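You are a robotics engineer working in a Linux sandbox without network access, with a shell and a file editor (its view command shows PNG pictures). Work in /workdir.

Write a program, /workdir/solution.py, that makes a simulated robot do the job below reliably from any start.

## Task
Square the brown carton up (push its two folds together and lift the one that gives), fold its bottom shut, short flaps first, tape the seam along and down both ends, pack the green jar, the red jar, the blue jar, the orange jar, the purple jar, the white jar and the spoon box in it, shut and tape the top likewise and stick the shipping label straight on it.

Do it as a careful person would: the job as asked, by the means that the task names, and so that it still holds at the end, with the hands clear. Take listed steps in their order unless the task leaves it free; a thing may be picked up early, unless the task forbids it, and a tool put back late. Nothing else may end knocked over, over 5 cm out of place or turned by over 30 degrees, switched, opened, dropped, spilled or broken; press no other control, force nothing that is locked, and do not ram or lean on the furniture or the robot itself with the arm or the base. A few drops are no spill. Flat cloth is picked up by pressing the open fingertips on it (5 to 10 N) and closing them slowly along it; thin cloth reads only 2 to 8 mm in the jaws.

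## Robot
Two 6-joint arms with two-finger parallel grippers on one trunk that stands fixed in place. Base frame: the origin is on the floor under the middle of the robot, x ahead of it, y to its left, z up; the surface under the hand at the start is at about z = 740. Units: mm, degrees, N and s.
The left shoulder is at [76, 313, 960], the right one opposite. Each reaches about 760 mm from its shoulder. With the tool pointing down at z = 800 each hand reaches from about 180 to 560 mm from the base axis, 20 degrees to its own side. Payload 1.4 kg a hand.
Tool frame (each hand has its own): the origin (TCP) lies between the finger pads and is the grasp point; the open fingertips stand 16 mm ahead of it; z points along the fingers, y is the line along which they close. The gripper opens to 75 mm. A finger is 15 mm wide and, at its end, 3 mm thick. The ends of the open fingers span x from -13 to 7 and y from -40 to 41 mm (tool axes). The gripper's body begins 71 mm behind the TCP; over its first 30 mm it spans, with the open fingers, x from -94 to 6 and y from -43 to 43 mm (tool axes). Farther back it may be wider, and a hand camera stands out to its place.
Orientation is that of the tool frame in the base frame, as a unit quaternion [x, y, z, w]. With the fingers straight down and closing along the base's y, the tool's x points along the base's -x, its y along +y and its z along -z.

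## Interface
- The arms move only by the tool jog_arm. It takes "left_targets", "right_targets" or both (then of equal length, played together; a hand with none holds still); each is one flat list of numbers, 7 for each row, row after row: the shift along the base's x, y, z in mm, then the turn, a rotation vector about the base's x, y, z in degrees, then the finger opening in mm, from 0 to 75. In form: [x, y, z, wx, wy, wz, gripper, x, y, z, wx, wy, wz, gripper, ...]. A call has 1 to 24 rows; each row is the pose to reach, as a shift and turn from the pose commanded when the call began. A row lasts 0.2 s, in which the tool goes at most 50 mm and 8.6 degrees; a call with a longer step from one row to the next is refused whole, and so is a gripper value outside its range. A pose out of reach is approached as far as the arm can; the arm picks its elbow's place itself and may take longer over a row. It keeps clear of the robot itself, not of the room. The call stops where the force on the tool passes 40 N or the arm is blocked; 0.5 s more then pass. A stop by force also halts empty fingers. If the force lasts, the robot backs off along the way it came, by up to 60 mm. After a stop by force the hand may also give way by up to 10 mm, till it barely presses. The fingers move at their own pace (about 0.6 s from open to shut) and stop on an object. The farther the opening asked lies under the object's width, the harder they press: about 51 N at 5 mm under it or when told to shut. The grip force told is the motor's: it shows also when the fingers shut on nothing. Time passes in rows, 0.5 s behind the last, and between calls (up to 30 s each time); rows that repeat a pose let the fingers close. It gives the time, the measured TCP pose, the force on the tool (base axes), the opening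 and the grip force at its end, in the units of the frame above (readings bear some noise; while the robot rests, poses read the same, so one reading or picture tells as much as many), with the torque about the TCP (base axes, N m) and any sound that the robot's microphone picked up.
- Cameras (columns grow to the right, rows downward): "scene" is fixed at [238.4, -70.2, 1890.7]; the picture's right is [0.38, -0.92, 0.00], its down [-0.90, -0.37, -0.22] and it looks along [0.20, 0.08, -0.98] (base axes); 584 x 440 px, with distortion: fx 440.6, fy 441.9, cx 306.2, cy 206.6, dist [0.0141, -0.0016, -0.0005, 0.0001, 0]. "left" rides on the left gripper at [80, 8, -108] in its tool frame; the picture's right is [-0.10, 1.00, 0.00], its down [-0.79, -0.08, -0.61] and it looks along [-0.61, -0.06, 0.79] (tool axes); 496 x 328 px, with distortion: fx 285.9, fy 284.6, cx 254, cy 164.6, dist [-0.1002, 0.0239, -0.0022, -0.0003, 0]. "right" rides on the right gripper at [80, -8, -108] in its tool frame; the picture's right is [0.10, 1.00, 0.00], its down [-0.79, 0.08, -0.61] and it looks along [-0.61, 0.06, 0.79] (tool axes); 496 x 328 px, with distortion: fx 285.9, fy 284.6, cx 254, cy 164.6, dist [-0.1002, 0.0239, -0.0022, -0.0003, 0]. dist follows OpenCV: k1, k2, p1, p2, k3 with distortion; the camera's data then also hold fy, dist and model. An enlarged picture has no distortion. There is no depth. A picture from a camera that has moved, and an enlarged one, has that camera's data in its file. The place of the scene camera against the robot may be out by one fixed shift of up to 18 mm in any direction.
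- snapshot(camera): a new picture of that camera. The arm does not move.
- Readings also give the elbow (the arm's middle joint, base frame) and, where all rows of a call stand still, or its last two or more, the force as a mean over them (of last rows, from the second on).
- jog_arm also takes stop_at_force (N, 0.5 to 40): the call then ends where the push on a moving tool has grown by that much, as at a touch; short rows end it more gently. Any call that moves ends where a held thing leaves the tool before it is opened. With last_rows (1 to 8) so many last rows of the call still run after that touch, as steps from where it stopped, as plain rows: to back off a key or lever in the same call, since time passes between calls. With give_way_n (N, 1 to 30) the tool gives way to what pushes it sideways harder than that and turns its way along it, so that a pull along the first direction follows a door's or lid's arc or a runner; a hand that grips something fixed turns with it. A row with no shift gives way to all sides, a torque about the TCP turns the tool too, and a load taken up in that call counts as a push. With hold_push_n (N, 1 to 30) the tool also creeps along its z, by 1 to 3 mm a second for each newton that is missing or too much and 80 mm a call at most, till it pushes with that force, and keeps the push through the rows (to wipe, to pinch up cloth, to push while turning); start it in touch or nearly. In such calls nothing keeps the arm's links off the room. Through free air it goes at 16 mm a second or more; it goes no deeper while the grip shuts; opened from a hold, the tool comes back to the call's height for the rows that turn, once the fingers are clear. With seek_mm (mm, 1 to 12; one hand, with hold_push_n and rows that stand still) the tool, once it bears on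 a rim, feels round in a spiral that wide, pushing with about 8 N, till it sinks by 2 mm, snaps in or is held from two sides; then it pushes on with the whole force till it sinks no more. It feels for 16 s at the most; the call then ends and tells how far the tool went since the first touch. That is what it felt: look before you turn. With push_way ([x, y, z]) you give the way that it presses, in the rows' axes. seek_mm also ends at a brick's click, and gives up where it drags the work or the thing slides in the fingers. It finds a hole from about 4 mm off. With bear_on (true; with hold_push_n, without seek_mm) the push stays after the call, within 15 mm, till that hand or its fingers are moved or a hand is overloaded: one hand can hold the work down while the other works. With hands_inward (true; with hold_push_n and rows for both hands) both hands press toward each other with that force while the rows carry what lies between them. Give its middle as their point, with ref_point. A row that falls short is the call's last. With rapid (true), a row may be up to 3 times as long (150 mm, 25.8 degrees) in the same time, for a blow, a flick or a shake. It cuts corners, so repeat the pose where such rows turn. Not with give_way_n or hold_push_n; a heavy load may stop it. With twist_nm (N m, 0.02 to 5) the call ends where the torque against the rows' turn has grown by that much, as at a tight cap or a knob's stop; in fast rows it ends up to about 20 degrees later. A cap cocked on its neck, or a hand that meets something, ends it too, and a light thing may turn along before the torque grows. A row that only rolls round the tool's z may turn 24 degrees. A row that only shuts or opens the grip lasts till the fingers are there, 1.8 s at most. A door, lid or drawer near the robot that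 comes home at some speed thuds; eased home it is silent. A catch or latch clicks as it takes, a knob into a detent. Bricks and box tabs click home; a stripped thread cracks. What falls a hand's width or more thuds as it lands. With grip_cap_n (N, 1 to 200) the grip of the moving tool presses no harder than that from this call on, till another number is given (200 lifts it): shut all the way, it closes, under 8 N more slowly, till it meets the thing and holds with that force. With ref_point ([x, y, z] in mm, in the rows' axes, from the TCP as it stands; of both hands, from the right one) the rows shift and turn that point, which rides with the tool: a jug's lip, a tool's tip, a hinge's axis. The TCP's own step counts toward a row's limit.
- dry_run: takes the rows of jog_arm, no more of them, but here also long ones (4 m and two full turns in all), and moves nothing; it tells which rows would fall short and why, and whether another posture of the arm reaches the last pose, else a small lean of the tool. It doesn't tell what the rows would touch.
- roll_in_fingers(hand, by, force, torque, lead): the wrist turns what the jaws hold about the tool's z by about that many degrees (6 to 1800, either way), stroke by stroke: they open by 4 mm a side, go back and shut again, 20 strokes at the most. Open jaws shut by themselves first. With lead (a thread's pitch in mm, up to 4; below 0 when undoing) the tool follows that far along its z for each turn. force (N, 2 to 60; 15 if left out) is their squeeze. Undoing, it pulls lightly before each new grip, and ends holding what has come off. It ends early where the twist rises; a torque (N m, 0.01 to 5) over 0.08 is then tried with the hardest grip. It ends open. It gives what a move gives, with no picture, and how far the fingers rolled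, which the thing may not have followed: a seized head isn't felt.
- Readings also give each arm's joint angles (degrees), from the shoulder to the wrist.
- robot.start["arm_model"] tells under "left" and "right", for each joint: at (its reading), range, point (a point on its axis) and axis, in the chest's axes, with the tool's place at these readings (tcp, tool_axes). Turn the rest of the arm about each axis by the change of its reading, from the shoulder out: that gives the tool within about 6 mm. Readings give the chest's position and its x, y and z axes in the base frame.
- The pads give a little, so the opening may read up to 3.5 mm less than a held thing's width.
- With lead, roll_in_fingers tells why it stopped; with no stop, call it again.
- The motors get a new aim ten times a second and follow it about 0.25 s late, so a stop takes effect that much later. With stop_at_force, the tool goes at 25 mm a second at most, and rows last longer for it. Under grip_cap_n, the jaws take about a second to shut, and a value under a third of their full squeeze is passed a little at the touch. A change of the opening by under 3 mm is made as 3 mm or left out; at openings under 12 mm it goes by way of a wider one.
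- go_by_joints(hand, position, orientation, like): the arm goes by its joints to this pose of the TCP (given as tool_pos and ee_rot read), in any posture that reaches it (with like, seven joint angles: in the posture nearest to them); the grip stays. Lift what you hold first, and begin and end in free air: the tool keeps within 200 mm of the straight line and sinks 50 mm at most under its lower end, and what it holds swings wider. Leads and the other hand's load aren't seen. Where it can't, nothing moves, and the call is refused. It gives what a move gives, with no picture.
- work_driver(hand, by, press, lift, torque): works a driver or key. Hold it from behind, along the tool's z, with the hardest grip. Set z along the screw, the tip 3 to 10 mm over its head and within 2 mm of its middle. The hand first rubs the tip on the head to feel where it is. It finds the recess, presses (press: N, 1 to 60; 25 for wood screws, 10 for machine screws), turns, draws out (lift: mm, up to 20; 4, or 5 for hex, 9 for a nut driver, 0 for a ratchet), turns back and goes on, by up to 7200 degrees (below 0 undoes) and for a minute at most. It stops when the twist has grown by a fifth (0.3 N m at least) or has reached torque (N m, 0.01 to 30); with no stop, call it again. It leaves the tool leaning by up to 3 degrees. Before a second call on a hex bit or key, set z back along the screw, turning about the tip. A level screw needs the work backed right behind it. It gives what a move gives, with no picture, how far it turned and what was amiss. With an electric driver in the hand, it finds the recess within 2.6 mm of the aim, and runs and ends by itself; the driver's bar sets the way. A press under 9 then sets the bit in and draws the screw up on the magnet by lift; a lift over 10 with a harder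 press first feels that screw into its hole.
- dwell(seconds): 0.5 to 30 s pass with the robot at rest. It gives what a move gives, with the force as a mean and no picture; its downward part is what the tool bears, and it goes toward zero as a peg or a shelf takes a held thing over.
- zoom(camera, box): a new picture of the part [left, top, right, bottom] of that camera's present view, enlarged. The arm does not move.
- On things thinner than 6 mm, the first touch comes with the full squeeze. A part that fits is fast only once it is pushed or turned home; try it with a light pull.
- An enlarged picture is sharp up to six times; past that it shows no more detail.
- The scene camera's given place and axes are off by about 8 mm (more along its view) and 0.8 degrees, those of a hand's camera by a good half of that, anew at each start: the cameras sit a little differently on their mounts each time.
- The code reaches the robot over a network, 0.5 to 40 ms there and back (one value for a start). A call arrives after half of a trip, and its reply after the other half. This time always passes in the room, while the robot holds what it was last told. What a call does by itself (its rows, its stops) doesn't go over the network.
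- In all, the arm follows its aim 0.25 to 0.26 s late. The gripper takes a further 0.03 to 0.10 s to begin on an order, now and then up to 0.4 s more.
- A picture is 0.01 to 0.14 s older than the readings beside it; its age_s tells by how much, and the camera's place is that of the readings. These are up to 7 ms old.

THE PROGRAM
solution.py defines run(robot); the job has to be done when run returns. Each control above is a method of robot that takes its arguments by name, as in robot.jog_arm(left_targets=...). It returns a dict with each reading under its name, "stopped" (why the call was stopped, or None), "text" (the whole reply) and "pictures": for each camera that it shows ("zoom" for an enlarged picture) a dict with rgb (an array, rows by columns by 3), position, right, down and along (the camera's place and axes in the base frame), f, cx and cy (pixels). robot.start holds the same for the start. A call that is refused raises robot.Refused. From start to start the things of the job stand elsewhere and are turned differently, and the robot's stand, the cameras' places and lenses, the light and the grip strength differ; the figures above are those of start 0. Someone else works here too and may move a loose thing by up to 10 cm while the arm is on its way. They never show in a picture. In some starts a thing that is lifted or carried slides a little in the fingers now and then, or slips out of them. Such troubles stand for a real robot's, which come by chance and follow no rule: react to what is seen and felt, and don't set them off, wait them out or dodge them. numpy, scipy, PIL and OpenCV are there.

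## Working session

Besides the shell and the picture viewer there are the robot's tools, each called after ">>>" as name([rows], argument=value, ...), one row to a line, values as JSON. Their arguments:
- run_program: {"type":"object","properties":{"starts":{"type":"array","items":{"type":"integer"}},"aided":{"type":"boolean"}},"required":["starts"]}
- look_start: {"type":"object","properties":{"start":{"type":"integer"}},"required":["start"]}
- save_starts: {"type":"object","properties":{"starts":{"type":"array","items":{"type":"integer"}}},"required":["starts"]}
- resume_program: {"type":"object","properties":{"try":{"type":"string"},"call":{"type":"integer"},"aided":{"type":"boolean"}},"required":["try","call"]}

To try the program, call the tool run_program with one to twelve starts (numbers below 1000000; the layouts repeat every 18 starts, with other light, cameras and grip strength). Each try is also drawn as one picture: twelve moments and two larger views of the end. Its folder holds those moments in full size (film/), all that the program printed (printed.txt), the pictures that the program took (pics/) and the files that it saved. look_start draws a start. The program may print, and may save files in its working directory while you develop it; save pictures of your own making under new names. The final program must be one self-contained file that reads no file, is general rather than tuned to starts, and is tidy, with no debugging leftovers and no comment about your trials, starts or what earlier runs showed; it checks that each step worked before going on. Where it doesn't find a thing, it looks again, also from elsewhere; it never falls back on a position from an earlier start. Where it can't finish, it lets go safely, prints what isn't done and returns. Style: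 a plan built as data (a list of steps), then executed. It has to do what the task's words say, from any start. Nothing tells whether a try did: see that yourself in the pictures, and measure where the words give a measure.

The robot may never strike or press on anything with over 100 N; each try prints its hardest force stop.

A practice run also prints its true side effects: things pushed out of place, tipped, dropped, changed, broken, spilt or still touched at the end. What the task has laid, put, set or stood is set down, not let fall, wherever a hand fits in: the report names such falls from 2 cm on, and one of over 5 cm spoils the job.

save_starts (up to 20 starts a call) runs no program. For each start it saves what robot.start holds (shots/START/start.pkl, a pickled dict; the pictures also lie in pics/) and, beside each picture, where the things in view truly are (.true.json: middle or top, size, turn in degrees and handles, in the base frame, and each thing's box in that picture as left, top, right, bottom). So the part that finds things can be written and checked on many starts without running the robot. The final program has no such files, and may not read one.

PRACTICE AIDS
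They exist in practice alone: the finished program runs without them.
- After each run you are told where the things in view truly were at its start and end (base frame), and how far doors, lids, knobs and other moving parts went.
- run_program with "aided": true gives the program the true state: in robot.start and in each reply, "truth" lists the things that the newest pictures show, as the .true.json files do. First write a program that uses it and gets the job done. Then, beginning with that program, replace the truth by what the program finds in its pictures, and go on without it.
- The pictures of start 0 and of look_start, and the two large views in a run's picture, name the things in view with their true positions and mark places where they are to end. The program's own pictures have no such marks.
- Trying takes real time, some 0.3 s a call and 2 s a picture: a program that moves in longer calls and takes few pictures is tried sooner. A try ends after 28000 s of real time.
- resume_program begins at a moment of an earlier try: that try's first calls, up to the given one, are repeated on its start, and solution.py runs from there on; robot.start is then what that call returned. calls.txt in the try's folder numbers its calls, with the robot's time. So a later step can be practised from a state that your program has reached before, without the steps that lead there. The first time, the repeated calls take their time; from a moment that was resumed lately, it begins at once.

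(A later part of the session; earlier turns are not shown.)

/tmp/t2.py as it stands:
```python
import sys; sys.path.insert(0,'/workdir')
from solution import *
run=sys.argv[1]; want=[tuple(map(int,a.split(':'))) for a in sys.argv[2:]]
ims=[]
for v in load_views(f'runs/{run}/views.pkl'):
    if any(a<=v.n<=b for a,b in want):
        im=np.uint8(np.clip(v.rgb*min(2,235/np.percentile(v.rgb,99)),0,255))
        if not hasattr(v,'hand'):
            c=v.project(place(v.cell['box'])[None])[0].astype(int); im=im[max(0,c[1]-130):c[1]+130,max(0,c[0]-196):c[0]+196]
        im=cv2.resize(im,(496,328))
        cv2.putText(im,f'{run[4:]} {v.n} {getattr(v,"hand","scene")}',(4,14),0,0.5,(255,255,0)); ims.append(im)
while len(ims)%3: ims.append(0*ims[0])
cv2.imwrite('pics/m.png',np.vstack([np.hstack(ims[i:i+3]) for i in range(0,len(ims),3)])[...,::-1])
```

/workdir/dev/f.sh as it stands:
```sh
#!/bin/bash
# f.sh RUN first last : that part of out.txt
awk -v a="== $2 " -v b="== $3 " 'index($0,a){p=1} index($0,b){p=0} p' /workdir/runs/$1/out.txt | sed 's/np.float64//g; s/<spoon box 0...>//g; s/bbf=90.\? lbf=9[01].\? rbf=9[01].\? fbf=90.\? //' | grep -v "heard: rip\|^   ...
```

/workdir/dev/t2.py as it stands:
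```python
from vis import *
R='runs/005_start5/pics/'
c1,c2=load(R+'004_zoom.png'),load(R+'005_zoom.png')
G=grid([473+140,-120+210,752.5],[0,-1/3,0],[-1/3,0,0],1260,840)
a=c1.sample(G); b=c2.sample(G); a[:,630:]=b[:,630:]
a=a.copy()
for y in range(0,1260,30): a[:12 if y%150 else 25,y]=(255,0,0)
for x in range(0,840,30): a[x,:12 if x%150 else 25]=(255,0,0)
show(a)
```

View /workdir/pics/m.png

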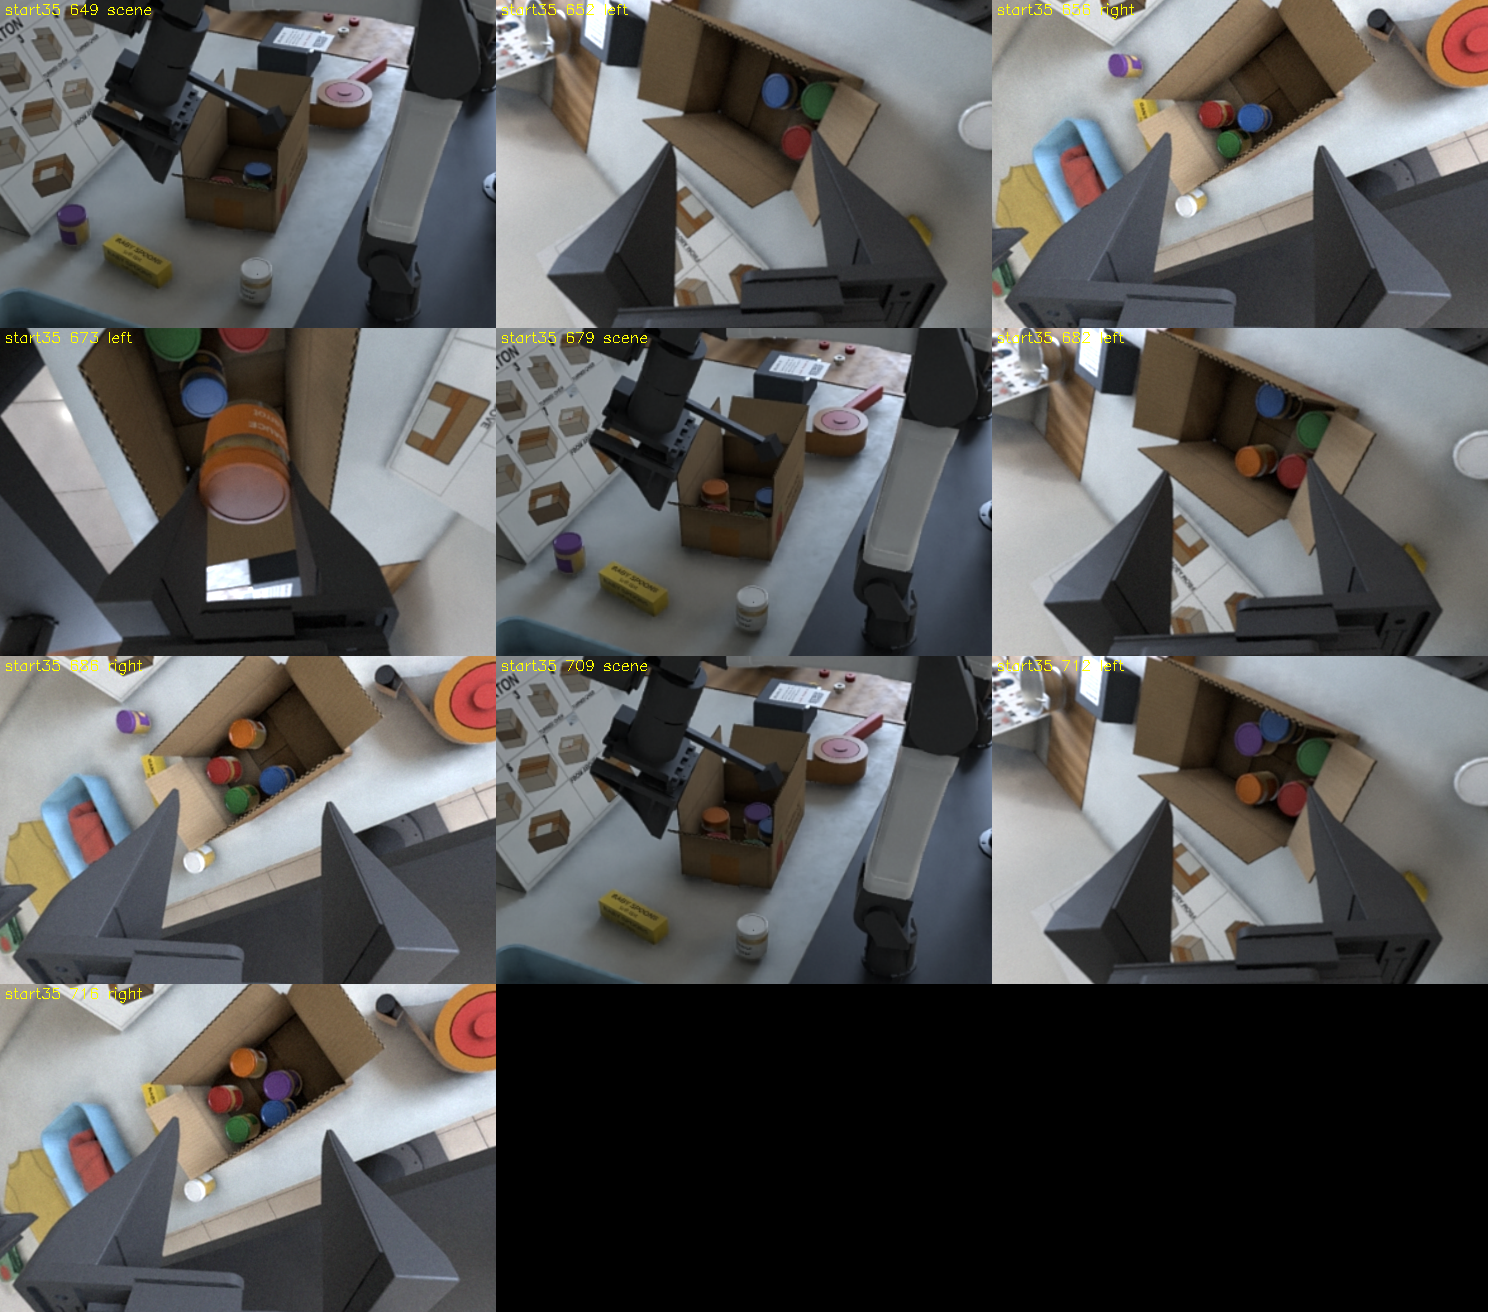

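```bash
cd /workdir; W=230 dev/f.sh 064_start51 7 8 | head -40; grep -n "left the tool" runs/06[234]*/out.txt | cut -c1-170 | grep -v "^[^ ]* *[a-z]" | head -30
```

```text
== 7 turn it right side up [call 527 t=926 real 1171 cpu 151 mem 284]
stand 1.0 1.0
stand -inf 1.1
carry [440 -120 861] [106] {'left': 3, 'right': 1} [(0.58), (2.2)]
strayed 0 turn it right side up: the left arm cannot reach
     lw=88? rw=88? [412 -147 861] y-33 t90
<box 0.50 skew 2><box 0.50 skew 2>seen [90 90 90 90]   box [458 -74 861] [151] err [3 2 0] yaw 1.1     lw=88? rw=88? [412 -142 861] y-30 t90
stand 1.0 1.0
stand -inf 1.14
carry [440 -120 861] [106] {'left': 3, 'right': 1} [(0.66), (2.2)]
strayed 0 turn it right side up: the left arm cannot reach
     lw=88? rw=88? [414 -141 862] y-29 t90
<box 0.54 skew 0><box 0.53 skew 1>seen [90 90 90 90]   box [456 -69 861] [155] err [0 -0 0] yaw -0.4     lw=88? rw=88? [417 -139 861] y-25 t90
stand 1.0 1.0
stand -inf 0.68
carry [420 -100 861] [106] {'left': 3, 'right': 1} [(0.96), (2.18)]
strayed 0 [570] carried |L p[495 -81 905] e[-3 -2 -2] F[-5.6 -0.7  2. ] w0 |R p[345 -121 907] e[2 3 3] F[ 5.4  1.4 -0.1] w0
     lw=88? rw=88? [339 -116 880] y-75 t91
[572] carried |L p[497 -84 888] e[-1 -4 -0] F[-6.3  0.3  1.2] w0 |R p[346 -120 891] e[3 4 5] F[10.1  1.8 -4.8] w0
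     lw=88? rw=88? [340 -116 864] y-77 t91
<box 0.46 skew 2>seen [90 90 90 90]   box [422 -100 861] [104] err [3 1 0] yaw -0.1     lw=88? rw=88 [340 -117 861] y-76 t90
stand 1.0 1.94
carry [420 -60 818] [98] {'left': 0, 'right': 2} [(1.96), (2.1)]
strayed 0 [590] carried |L p[382 47 894] e[-0 -4 0] F[1.2 3.7 4.1] w0 |R p[415 -175 895] e[-0 2 1] F[-0.7  5.3  1.2] w0
     lw=88 rw=88 [395 -64 928] y-81 t168
[592] carried |L p[393 48 863] e[-2 -5 2] F[1.6 3.2 3.8] w0 |R p[427 -173 864] e[-0 3 3] F[-0.9  6.5 -0.3] w0
     lw=88 rw=88 [412 -62 896] y-81 t179
<box 0.62 skew 0><box 0.39 skew 0><box 0.38 skew 1>seen [90 90 90 90]   box [420 -62 818] [100] err [0 -0 0] yaw -0.1     lw=88? rw=88 [415 -62 895] y-80 t180
stand 1.0 1.39
carry [420 -60 789] [98] {'left': 0, 'right': 2} [(2.11), (1.77)]
strayed 0 [610] carried |L p[393 48 854] e[1 -4 -1] F[ 2.3 -0.5  4.2] w0 |R p[424 -174 856] e[-1 3 1] F[-0.3  5.4  1.4] w0
     lw=88 rw=88 [479 -51 823] y-81 t91
[612] carried |L p[405 49 821] e[2 -6 0] F[ 2.4 -0.4  4.2] w0 |R p[436 -173 821] e[-0 2 0] F[-0.7  6.5 -0.2] w0
     lw=88 rw=88 [491 -50 788] y-82 t90
<box 0.62 skew -2><box 0.40 skew -2><box 0.41 skew 2>seen [2 1 -1 2]   box [422 -60 789] [99] err [1 -1 -2] yaw -0.4     lw=88? rw=88 [491 -49 787] y-81 t90
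```

```bash
cd /workdir; W=230 dev/f.sh 064_start51 9 10 | head -60; python3 /tmp/t2.py 064_start36 583:625
```

```text
== 9 pack the green jar [call 642 t=1190 real 1512 cpu 210 mem 284]
move green jar left Hold(lean=58, offset=0, depth=8.333333333333334) 2.02 1.5 [600 245 792]
item check above False [155. 155.   0.]
[653] held lifted [-5 -2 27] t0 w 46.0
[656] held carried [-4 3 28] t0 w 46.0
[658] down |L p[609 251 784] e[-1 -4 0] F[ 3.2  2.2 -2.9] w46
pack green jar Hold(lean=24, offset=0, depth=10) 2.11 1.77
item check True [1. 1. 0.]
[671] ['stopped in row 9 (left hand): the held thing left the tool; the commanded pose is now the measured one']
pack the green jar: stopped in row 9 (left hand): the held thing left the tool; the commanded pose is now the measured one
     lw=88 rw=88? ltf=-50 rtf=-50 [491 -48 787] y-81 t90
[673] ['stopped in row 1 (left hand): the held thing left the tool; the commanded pose is now the measured one']
pack the green jar: stopped in row 1 (left hand): the held thing left the tool; the commanded pose is now the measured one
     lw=88 rw=88? ltf=-50 rtf=-50 [491 -48 787] y-81 t90
renewed left [ 4.3  1.6 -1.4] [ 0.4 -0.1  0.2] [ 1.1  0.6 -0.1] [ 0.3 -0.3  0.1]
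<box 0.65 skew -2>seen [-50 0 -51 2]   box [422 -60 789] [99] err [2 -1 -2] yaw -0.1     lw=88? rw=88 ltf=-50 rtf=-50 [491 -48 787] y-81 t90
pack the green jar: the green jar is not to be seen
     lw=88? rw=88 ltf=-50 rtf=-50 [491 -48 787] y-81 t90
<box 0.65 skew -1>seen [-50 -0 -51 2]   box [422 -60 789] [99] err [2 -1 -2] yaw -0.1     lw=88? rw=88 ltf=-50 rtf=-50 [491 -48 787] y-81 t90
pack the green jar: the green jar is not to be seen
     lw=88? rw=88 ltf=-50 rtf=-50 [491 -48 787] y-81 t90
<box 0.64 skew -2>seen [-50 -0 -52 2]   box [423 -60 789] [99] err [1 -2 -2] yaw -0.1     lw=88? rw=88 ltf=-50 rtf=-50 [491 -48 787] y-81 t90
pack the green jar: the green jar is not to be seen
     lw=88? rw=88 ltf=-50 rtf=-50 [491 -48 787] y-81 t90
memory 284 cpu 244
```

View /workdir/pics/m.png

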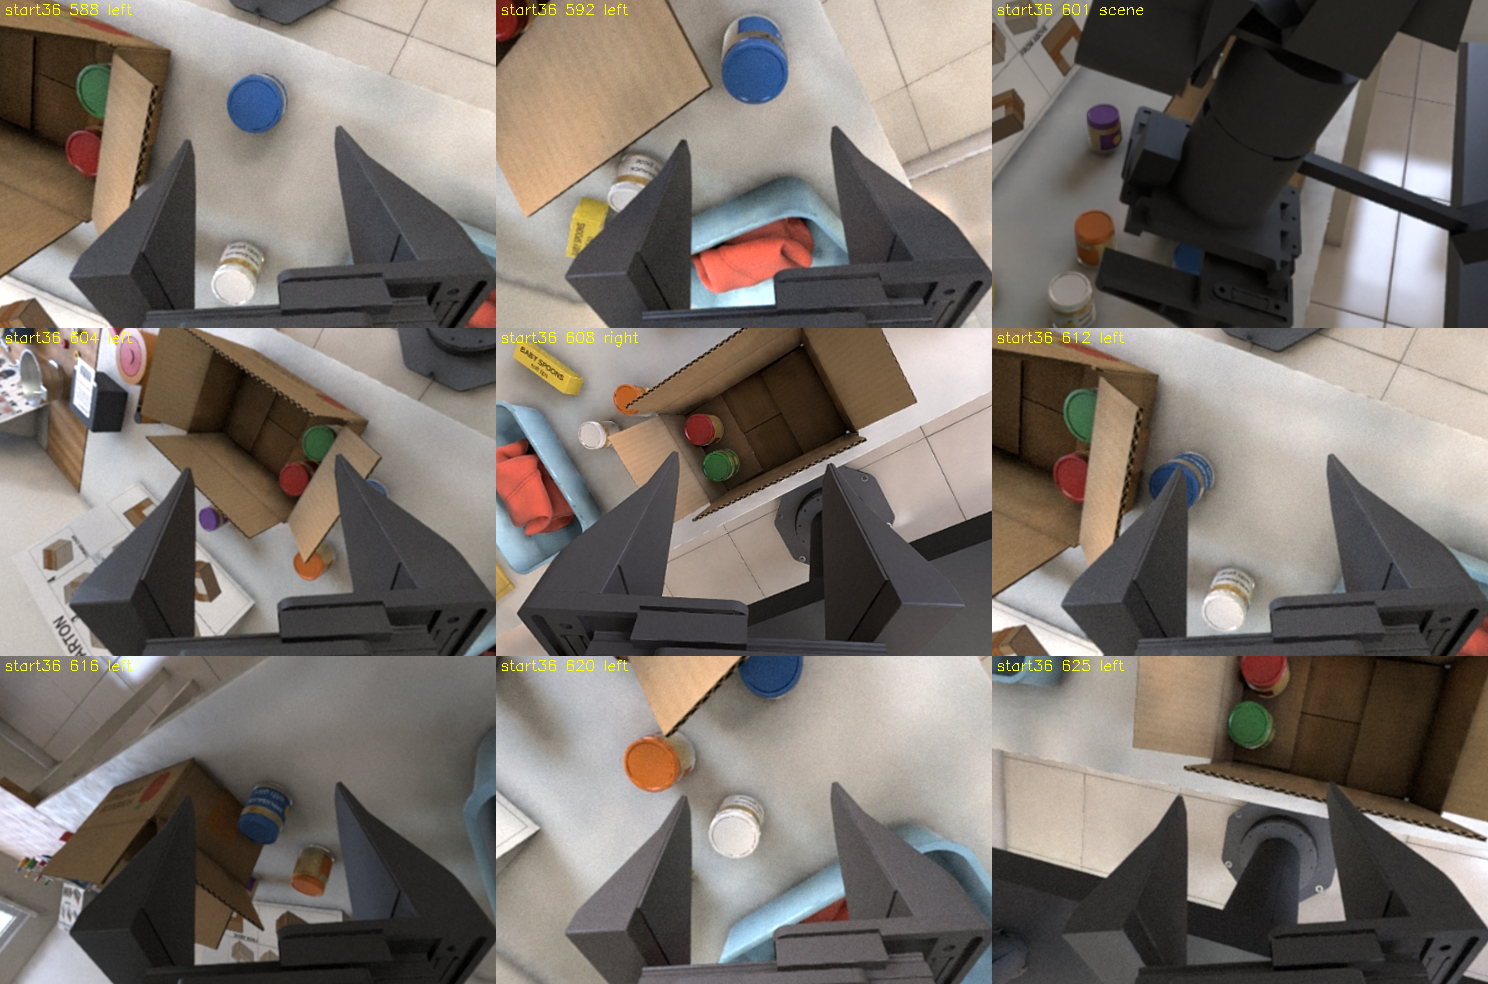

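```bash
cd /workdir; grep -n "^\[[0-9]*\] \[.*\(left the tool\|thud\|crack\|passed its limit\|blocked\)" runs/06[0-4]*/out.txt | cut -c6-150; echo; grep -n "held \(lifted\|carried\)" runs/06[234]*/out.txt | grep -v "\]\[" | awk '{for(i=1;i<=NF;i++) if($i ~ /^t[0-9]+\??$/){t=substr($i,2)+0; if(t>=5) print $0}}' | cut -c6-120 | sed 's/strayed 0 //; s/out.txt//' | head -60
```

```text
062_start14/out.txt:147:[602] ['stopped in row 13 (right hand): the force on the tool passed its limit at 40 N (the readings are from after the s
064_start20/out.txt:13:[233] ['heard: crack']
064_start20/out.txt:20:[248] ['heard: thud']
064_start20/out.txt:186:[758] ['stopped in row 8 (left hand): the held thing left the tool; the commanded pose is now the measured one']
064_start23/out.txt:150:[602] ['stopped in row 8 (left hand): the held thing left the tool; the commanded pose is now the measured one']
064_start23/out.txt:179:[705] ['stopped in row 8 (left hand): the held thing left the tool; the commanded pose is now the measured one']
064_start23/out.txt:221:[860] ['heard: crack']
064_start24/out.txt:4:[142] ['stopped in row 4 (left hand): the force on the tool passed its limit at 54 N (the readings are from after the stop)
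064_start24/out.txt:9:[150] ['stopped in row 4 (left hand): the force on the tool passed its limit at 64 N (the readings are from after the stop)
064_start24/out.txt:14:[158] ['stopped in row 4 (left hand): the force on the tool passed its limit at 55 N (the readings are from after the stop
064_start26/out.txt:184:[772] ['heard: crack']
064_start51/out.txt:13:[243] ['stopped in row 8 (right hand): the held thing left the tool; the commanded pose is now the measured one']
064_start51/out.txt:172:[671] ['stopped in row 9 (left hand): the held thing left the tool; the commanded pose is now the measured one']
064_start51/out.txt:176:[673] ['stopped in row 1 (left hand): the held thing left the tool; the commanded pose is now the measured one']

062_start1/:195:[810] held carried [-0 3 15] t8 w 29.6
062_start17/:192:[811] held carried [-1 1 15] t8 w 30.8
063_start19/:190:[795] held carried [1 0 15] t7 w 29.2
063_start30/:186:[800] held carried [0 1 16] t8 w 30.2
064_start20/:179:[734] held carried [-1 -1 30] t9 w 45.9
064_start20/:209:[839] held carried [1 -1 28] t9 w 45.4
064_start23/:167:[662] held carried [1 -0 24] t9 w 45.0
064_start23/:188:[736] held carried [-0 -1 29] t9 w 46.1
064_start23/:214:[837] held carried [1 -1 26] t10 w 45.4
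064_start24/:152:[623] held carried [1 -3 27] t9 w 45.9
064_start24/:160:[653] held carried [-3 2 27] t9 w 44.8
064_start24/:168:[687] held carried [-0 -2 27] t9 w 45.6
064_start24/:184:[747] held carried [-3 -1 28] t9 w 45.9
064_start24/:192:[773] held lifted [2 1 17] t10 w 30.0
064_start24/:198:[798] held carried [-3 1 17] t10 w 29.4
064_start25/:206:[745] held carried [-1 -2 27] t8 w 45.6
064_start25/:222:[805] held carried [-2 -1 28] t9 w 45.4
064_start25/:246:[895] held carried [-8 2 16] t9 w 29.6
064_start26/:156:[669] held carried [0 -1 28] t9 w 45.6
064_start26/:172:[729] held carried [2 -1 28] t9 w 46.2
064_start26/:179:[754] held lifted [3 -2 8] t14 w 32.5
064_start26/:180:[758] held carried [3 -2 7] t12 w 32.5
064_start35/:158:[673] held carried [0 -3 29] t9 w 45.5
064_start36/:126:[552] held carried [1 -2 28] t9 w 45.8
```

```bash
cd /workdir; cat src/e_sight.py | sed -n 1,200p
```

```text
# ---------------------------------------------------------------------------------------------
# Seeing with the hand cameras
# ---------------------------------------------------------------------------------------------

GRIPPER_PLATE = np.hstack(choices(x=(-94, 7), y=(-70, 70), z=(-67, -80)))


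def camera_pose(picture):
    pose = shift(picture['position'])
    pose[:3, :3] = Rotation.from_matrix(np.transpose([picture[axis] for axis in ('right', 'down', 'along')])).as_matrix()
    return pose


def corners(solid):
    """Points (..., n, 3) whose hull is the solid."""
    around = np.arange(11, 360, 22.5 if solid.rounding else 90).repeat(2)
    outward = vec(cos(around), sin(around), np.resize([1, -1], len(around)))
    rounding = solid.rounding * (X + Y)
    return at(solid.pose[..., None, :, :], np.sign(outward) * (solid.half - rounding) + outward * rounding)


def paint(canvas, pixels, ink):
    cv2.fillConvexPoly(canvas, cv2.convexHull(np.int32(pixels * 16)), ink, shift=4)


def grown(mask, radius):
    return cv2.dilate(mask, cv2.getStructuringElement(cv2.MORPH_ELLIPSE, (2 * radius + 1,) * 2))


class View:
    """One picture, freed of distortion, and where it was taken from. `clear` is 0 where the robot is in the way."""

    def __init__(self, picture):
        self.pose = self.reading = camera_pose(picture)
        self.focus, self.centre = vec(picture['f'], picture['fy']), vec(picture['cx'], picture['cy'])
        lens = np.vstack([np.c_[np.diag(self.focus), self.centre], Z])
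        rgb = np.asarray(picture['rgb'], 'uint8')
        pixels, _ = cv2.initUndistortRectifyMap(lens, np.array(picture['dist'], float), None, lens,
                                                rgb.shape[1::-1], cv2.CV_32FC2)
        self.rgb = cv2.remap(rgb, pixels, None, cv2.INTER_CUBIC, borderMode=cv2.BORDER_REPLICATE)
        self.clear = np.ones(rgb.shape[:2], 'float32')

    def hide(self, hulls, margin):
        self.clear = self.clear * (1 - grown(self.covered(hulls), margin))

    def hide_balls(self, balls, margin):
        balls = balls[at(inv(self.pose), balls[:, :3])[:, 2] > 40]
        self.hide(corners(Solid(shift(balls[:, :3]), balls[:, None, 3:] + 6)), margin)

    def project(self, points):
        """The pixels (column, row) of points; those behind the camera land far outside the picture."""
        local = (points - place(self.pose)) @ self.pose[:3, :3]
        flat = local[..., :2] / np.maximum(local[..., 2:], np.abs(local[..., :2]).max(-1, keepdims=True) / 20)
        return flat * self.focus + self.centre

    def sample(self, image, points):
        """The values of an image of this view at a grid (rows, columns, 3) of points; 0 out of sight."""
        return cv2.remap(image, self.project(points).astype('float32'), None, cv2.INTER_LINEAR)

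    def covered(self, hulls):
        """1 where the picture shows the hull of any of these sets of points."""
        mask = np.zeros(self.rgb.shape[:2], 'uint8')
        for points in hulls:
            if (at(inv(self.pose), points)[:, 2] > 0).any():
                paint(mask, self.project(points), 1)
        return mask

    def tints(self):
        """Each pixel's tint: the logarithms of red to green, green to blue and brightness, less the table's."""
        red, green, blue = np.log(cv2.GaussianBlur(np.float32(self.rgb), (0, 0), 0.7) + 4).transpose(2, 0, 1)
        tints = np.dstack([red - green, green - blue, (red + green + blue) / 12])
        clear = self.clear[::4, ::4]
        pixels, table = tints[::4, ::4][clear == clear.max()], np.zeros(3)
        for reach in (0.14, 0.1, 0.1):
            apart = norm(pixels[:, :2] - table[:2])
            grey = pixels[apart <= max(reach, apart.min())]
            table = np.median(grey[grey[:, 2] >= np.percentile(grey[:, 2], 85) - 0.12], 0)
        return np.float32(tints - table)

    def edges(self):
        """Each pixel's edge, as a vector at twice the angle of its gradient and of length 1 if plain, and `clear`."""
        down, right = np.gradient(self.tints() * np.float32([1, 1, 4]), axis=(0, 1))
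        edges = ((right + 1j * down) ** 2).sum(-1)
        edges = cv2.GaussianBlur(np.float32(np.dstack([edges.real, edges.imag, np.abs(edges)])), (0, 0), 1.2)
        return np.dstack([edges[..., :2] / (edges[..., 2:] + 0.05 ** 2), self.clear])

    def trace(self, edges, lines):
        """For even rows of points (n, ..., k, 3): how well an edge runs along each, and its share of the line in pixels."""
        pixels = self.project(lines)
        step = (pixels[..., 1:2, :] - pixels[..., :1, :]) @ (1, 1j)
        found = self.sample(edges, lines.reshape(len(lines), -1, 3)).reshape(lines.shape)
        return -(found[..., :2] @ (1, 1j) * np.exp(-2j * np.angle(step))).real, np.minimum(np.abs(step), 40) * found[..., 2]


class HandView(View):
    def __init__(self, arm, picture):
        super().__init__(picture)
        self.hand, self.joints = arm.hand, arm.joints
        finger = FINGER_EDGES * vec(1, 1.3, 1) + arm.width / 2 * Y
        self.hide((at(arm.reading, part) for part in (finger, finger * vec(1, -1, 1), GRIPPER_PLATE)), 11)
        self.pose = self.corrected(arm.errors)

    def corrected(self, errors):
        """The camera's true pose, given the errors of its arm."""
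        return (true_pose(self.hand, self.joints, errors) @ inv(forward(self.hand, self.joints))
                @ self.reading @ twist(errors[..., CAMERA]))


def overview(cell):
    """A view from the fixed camera above the table."""
    view = View(cell.call('snapshot', camera='scene')['pictures']['scene'])
    view.pose = cell.scene_error @ view.reading
    for arm in cell.arms.values():
        view.hide_balls(arm.balls(arm.pose), 2)
    return view


def plane_grid(frame, half_x, half_y, step):
    """A grid of points on a frame's x-y plane, laid out as seen from above with x upward."""
    x, y = np.arange(half_x, -half_x - 1e-6, -step), np.arange(half_y, -half_y - 1e-6, -step)
    return at(frame, vec(x[:, None], y, 0))


def camera_ways(cell, hand, targets, distances):
    """Free tool poses that show one of the targets above the fingertips, and the camera's poses there."""
    c = choices(target=range(len(targets)), distance=distances, azimuth=range(-120, 121, 20),
                slope=(30, 42, 54, 66, 78), roll=range(-90, 91, 30))
    targets = np.asarray(targets, float)[c.target.astype(int)]
    cameras = (shift(targets) @ rot(Z, c.azimuth) @ rot(Y, c.slope - 90) @ shift(0, 0, c.distance)
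               @ rot(Z, 90 + c.roll) @ rot(X, 180 - 13))
    poses = cameras @ inv(cell.arms[hand].mount)
    joint, free = cell.room(hand, poses, 75)
    shoulder_loaded = flex(hand, inverse(hand, poses[:, 0]))[:, 1] > PLAY[1] + 0.05
    good = (joint > 6) & (free > 25) & shoulder_loaded
    good[good] = arms_apart(arm_balls(hand, poses[good, 0], 75), cell.arms[OTHER[hand]].balls()) > 30
    return poses[good, 0], cameras[good, 0]


def take_view(cell, hand, pose=None):
    if pose is not None:
        cell.travel(hand, pose, 75)
    cell.call('dwell', seconds=0.5)
    view = HandView(cell.arms[hand], cell.call('snapshot', camera=hand)['pictures'][hand])
    view.hide_balls(cell.arms[OTHER[hand]].balls(), 11)
    return view


def take_views(cell, hand, poses):
    """Views from all these poses, the nearest first."""
    arm, poses, views = cell.arms[hand], list(poses), []
    while poses:
        poses.sort(key=lambda pose: -np.abs(arm.joints_for(pose) - arm.joints).max())
        views.append(take_view(cell, hand, poses.pop()))
    return views


def in_sight(arm, cameras, points):
    """How well (0 to 1) each of the points lies inside the free part of the picture from each camera pose."""
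    inside = cv2.distanceTransform(np.pad(np.uint8(arm.sight.clear), 1), cv2.DIST_L2, 3)
    return arm.sight.sample(np.minimum(inside / 20, 1), at(arm.sight.pose @ inv(cameras)[:, None], points))


def scan(cell, hand, points, count):
    """Views that between them show all the points from high above."""
    poses, cameras = camera_ways(cell, hand, points[::len(points) // 20], (320, 420))
    lines = place(cameras)[:, None] - points
    worth = in_sight(cell.arms[hand], cameras, points) * unit(lines)[..., 2] ** 4 * np.minimum(1, 400 / norm(lines)) ** 2
    picks = []
    for _ in range(count):
        picks.append(np.exp(-3 * (worth + worth[picks].sum(0))).sum(-1).argmin())
    return take_views(cell, hand, poses[picks])


def sight_room(cell, hand, eyes, target, name):
    """The room round the lines from these eyes to a target, past everything but the named thing."""
    lines = np.pad(target + (eyes - target)[:, None] * np.linspace(0.1, 0.9, 17)[:, None], ((0, 0), (0, 0), (0, 1)))
    return np.minimum(gap(lines, cell.solids('table', name)), gap_between(lines, cell.arms[OTHER[hand]].balls()) / 3)


def look(cell, hand, points, distance, name=None, unlike=()):
    """A steep view of the points, past everything but the named thing, from another side than the views `unlike`."""
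    arm, target = cell.arms[hand], (points.min(0) + points.max(0)) / 2
    targets = target + vec(0, 0.25, 0.5)[:, None] * (WORK - 100 * SIDE[hand] * Y - target) * (X + Y)
    for count in (1, 3):
        poses, cameras = camera_ways(cell, hand, targets[:count], distance * vec(1, 1.15, 1.35, 1.6, 1.9))
        if len(poses) > 8:
            break
    expect(len(poses), f'the {hand} camera cannot get there')
    lines = place(cameras) - target
    costs = (2 * norm(lines) / distance - atan2(lines[:, 2], norm(lines[:, :2])) / 30
             - np.minimum(sight_room(cell, hand, place(cameras), target, name), 25) / 8
             - 8 * in_sight(arm, cameras, points).mean(-1) + np.abs(arm.joints_for(poses) - arm.joints).max(-1) / 80)
    for view in unlike:
        costs += np.maximum(0, 3 - 5 * norm(unit(lines) - unit(place(view.pose) - target)))
    return take_view(cell, hand, poses[costs.argmin()])
```

```bash
cd /workdir; ls; wc -l src/*
```

```text
__pycache__
dev
pics
runs
shots
solution.py
src
start0
   191 src/a_geometry.py
   132 src/b_arm.py
   400 src/c_motion.py
    65 src/d_carton.py
   199 src/e_sight.py
   130 src/f_calibrate.py
   331 src/g_find.py
   179 src/h_survey.py
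    51 src/l_handle.py
   379 src/m_fold.py
   234 src/n_tape.py
   204 src/o_pack.py
   116 src/p_label.py
   257 src/q_steps.py
    62 src/r_plan.py
  2930 total
```

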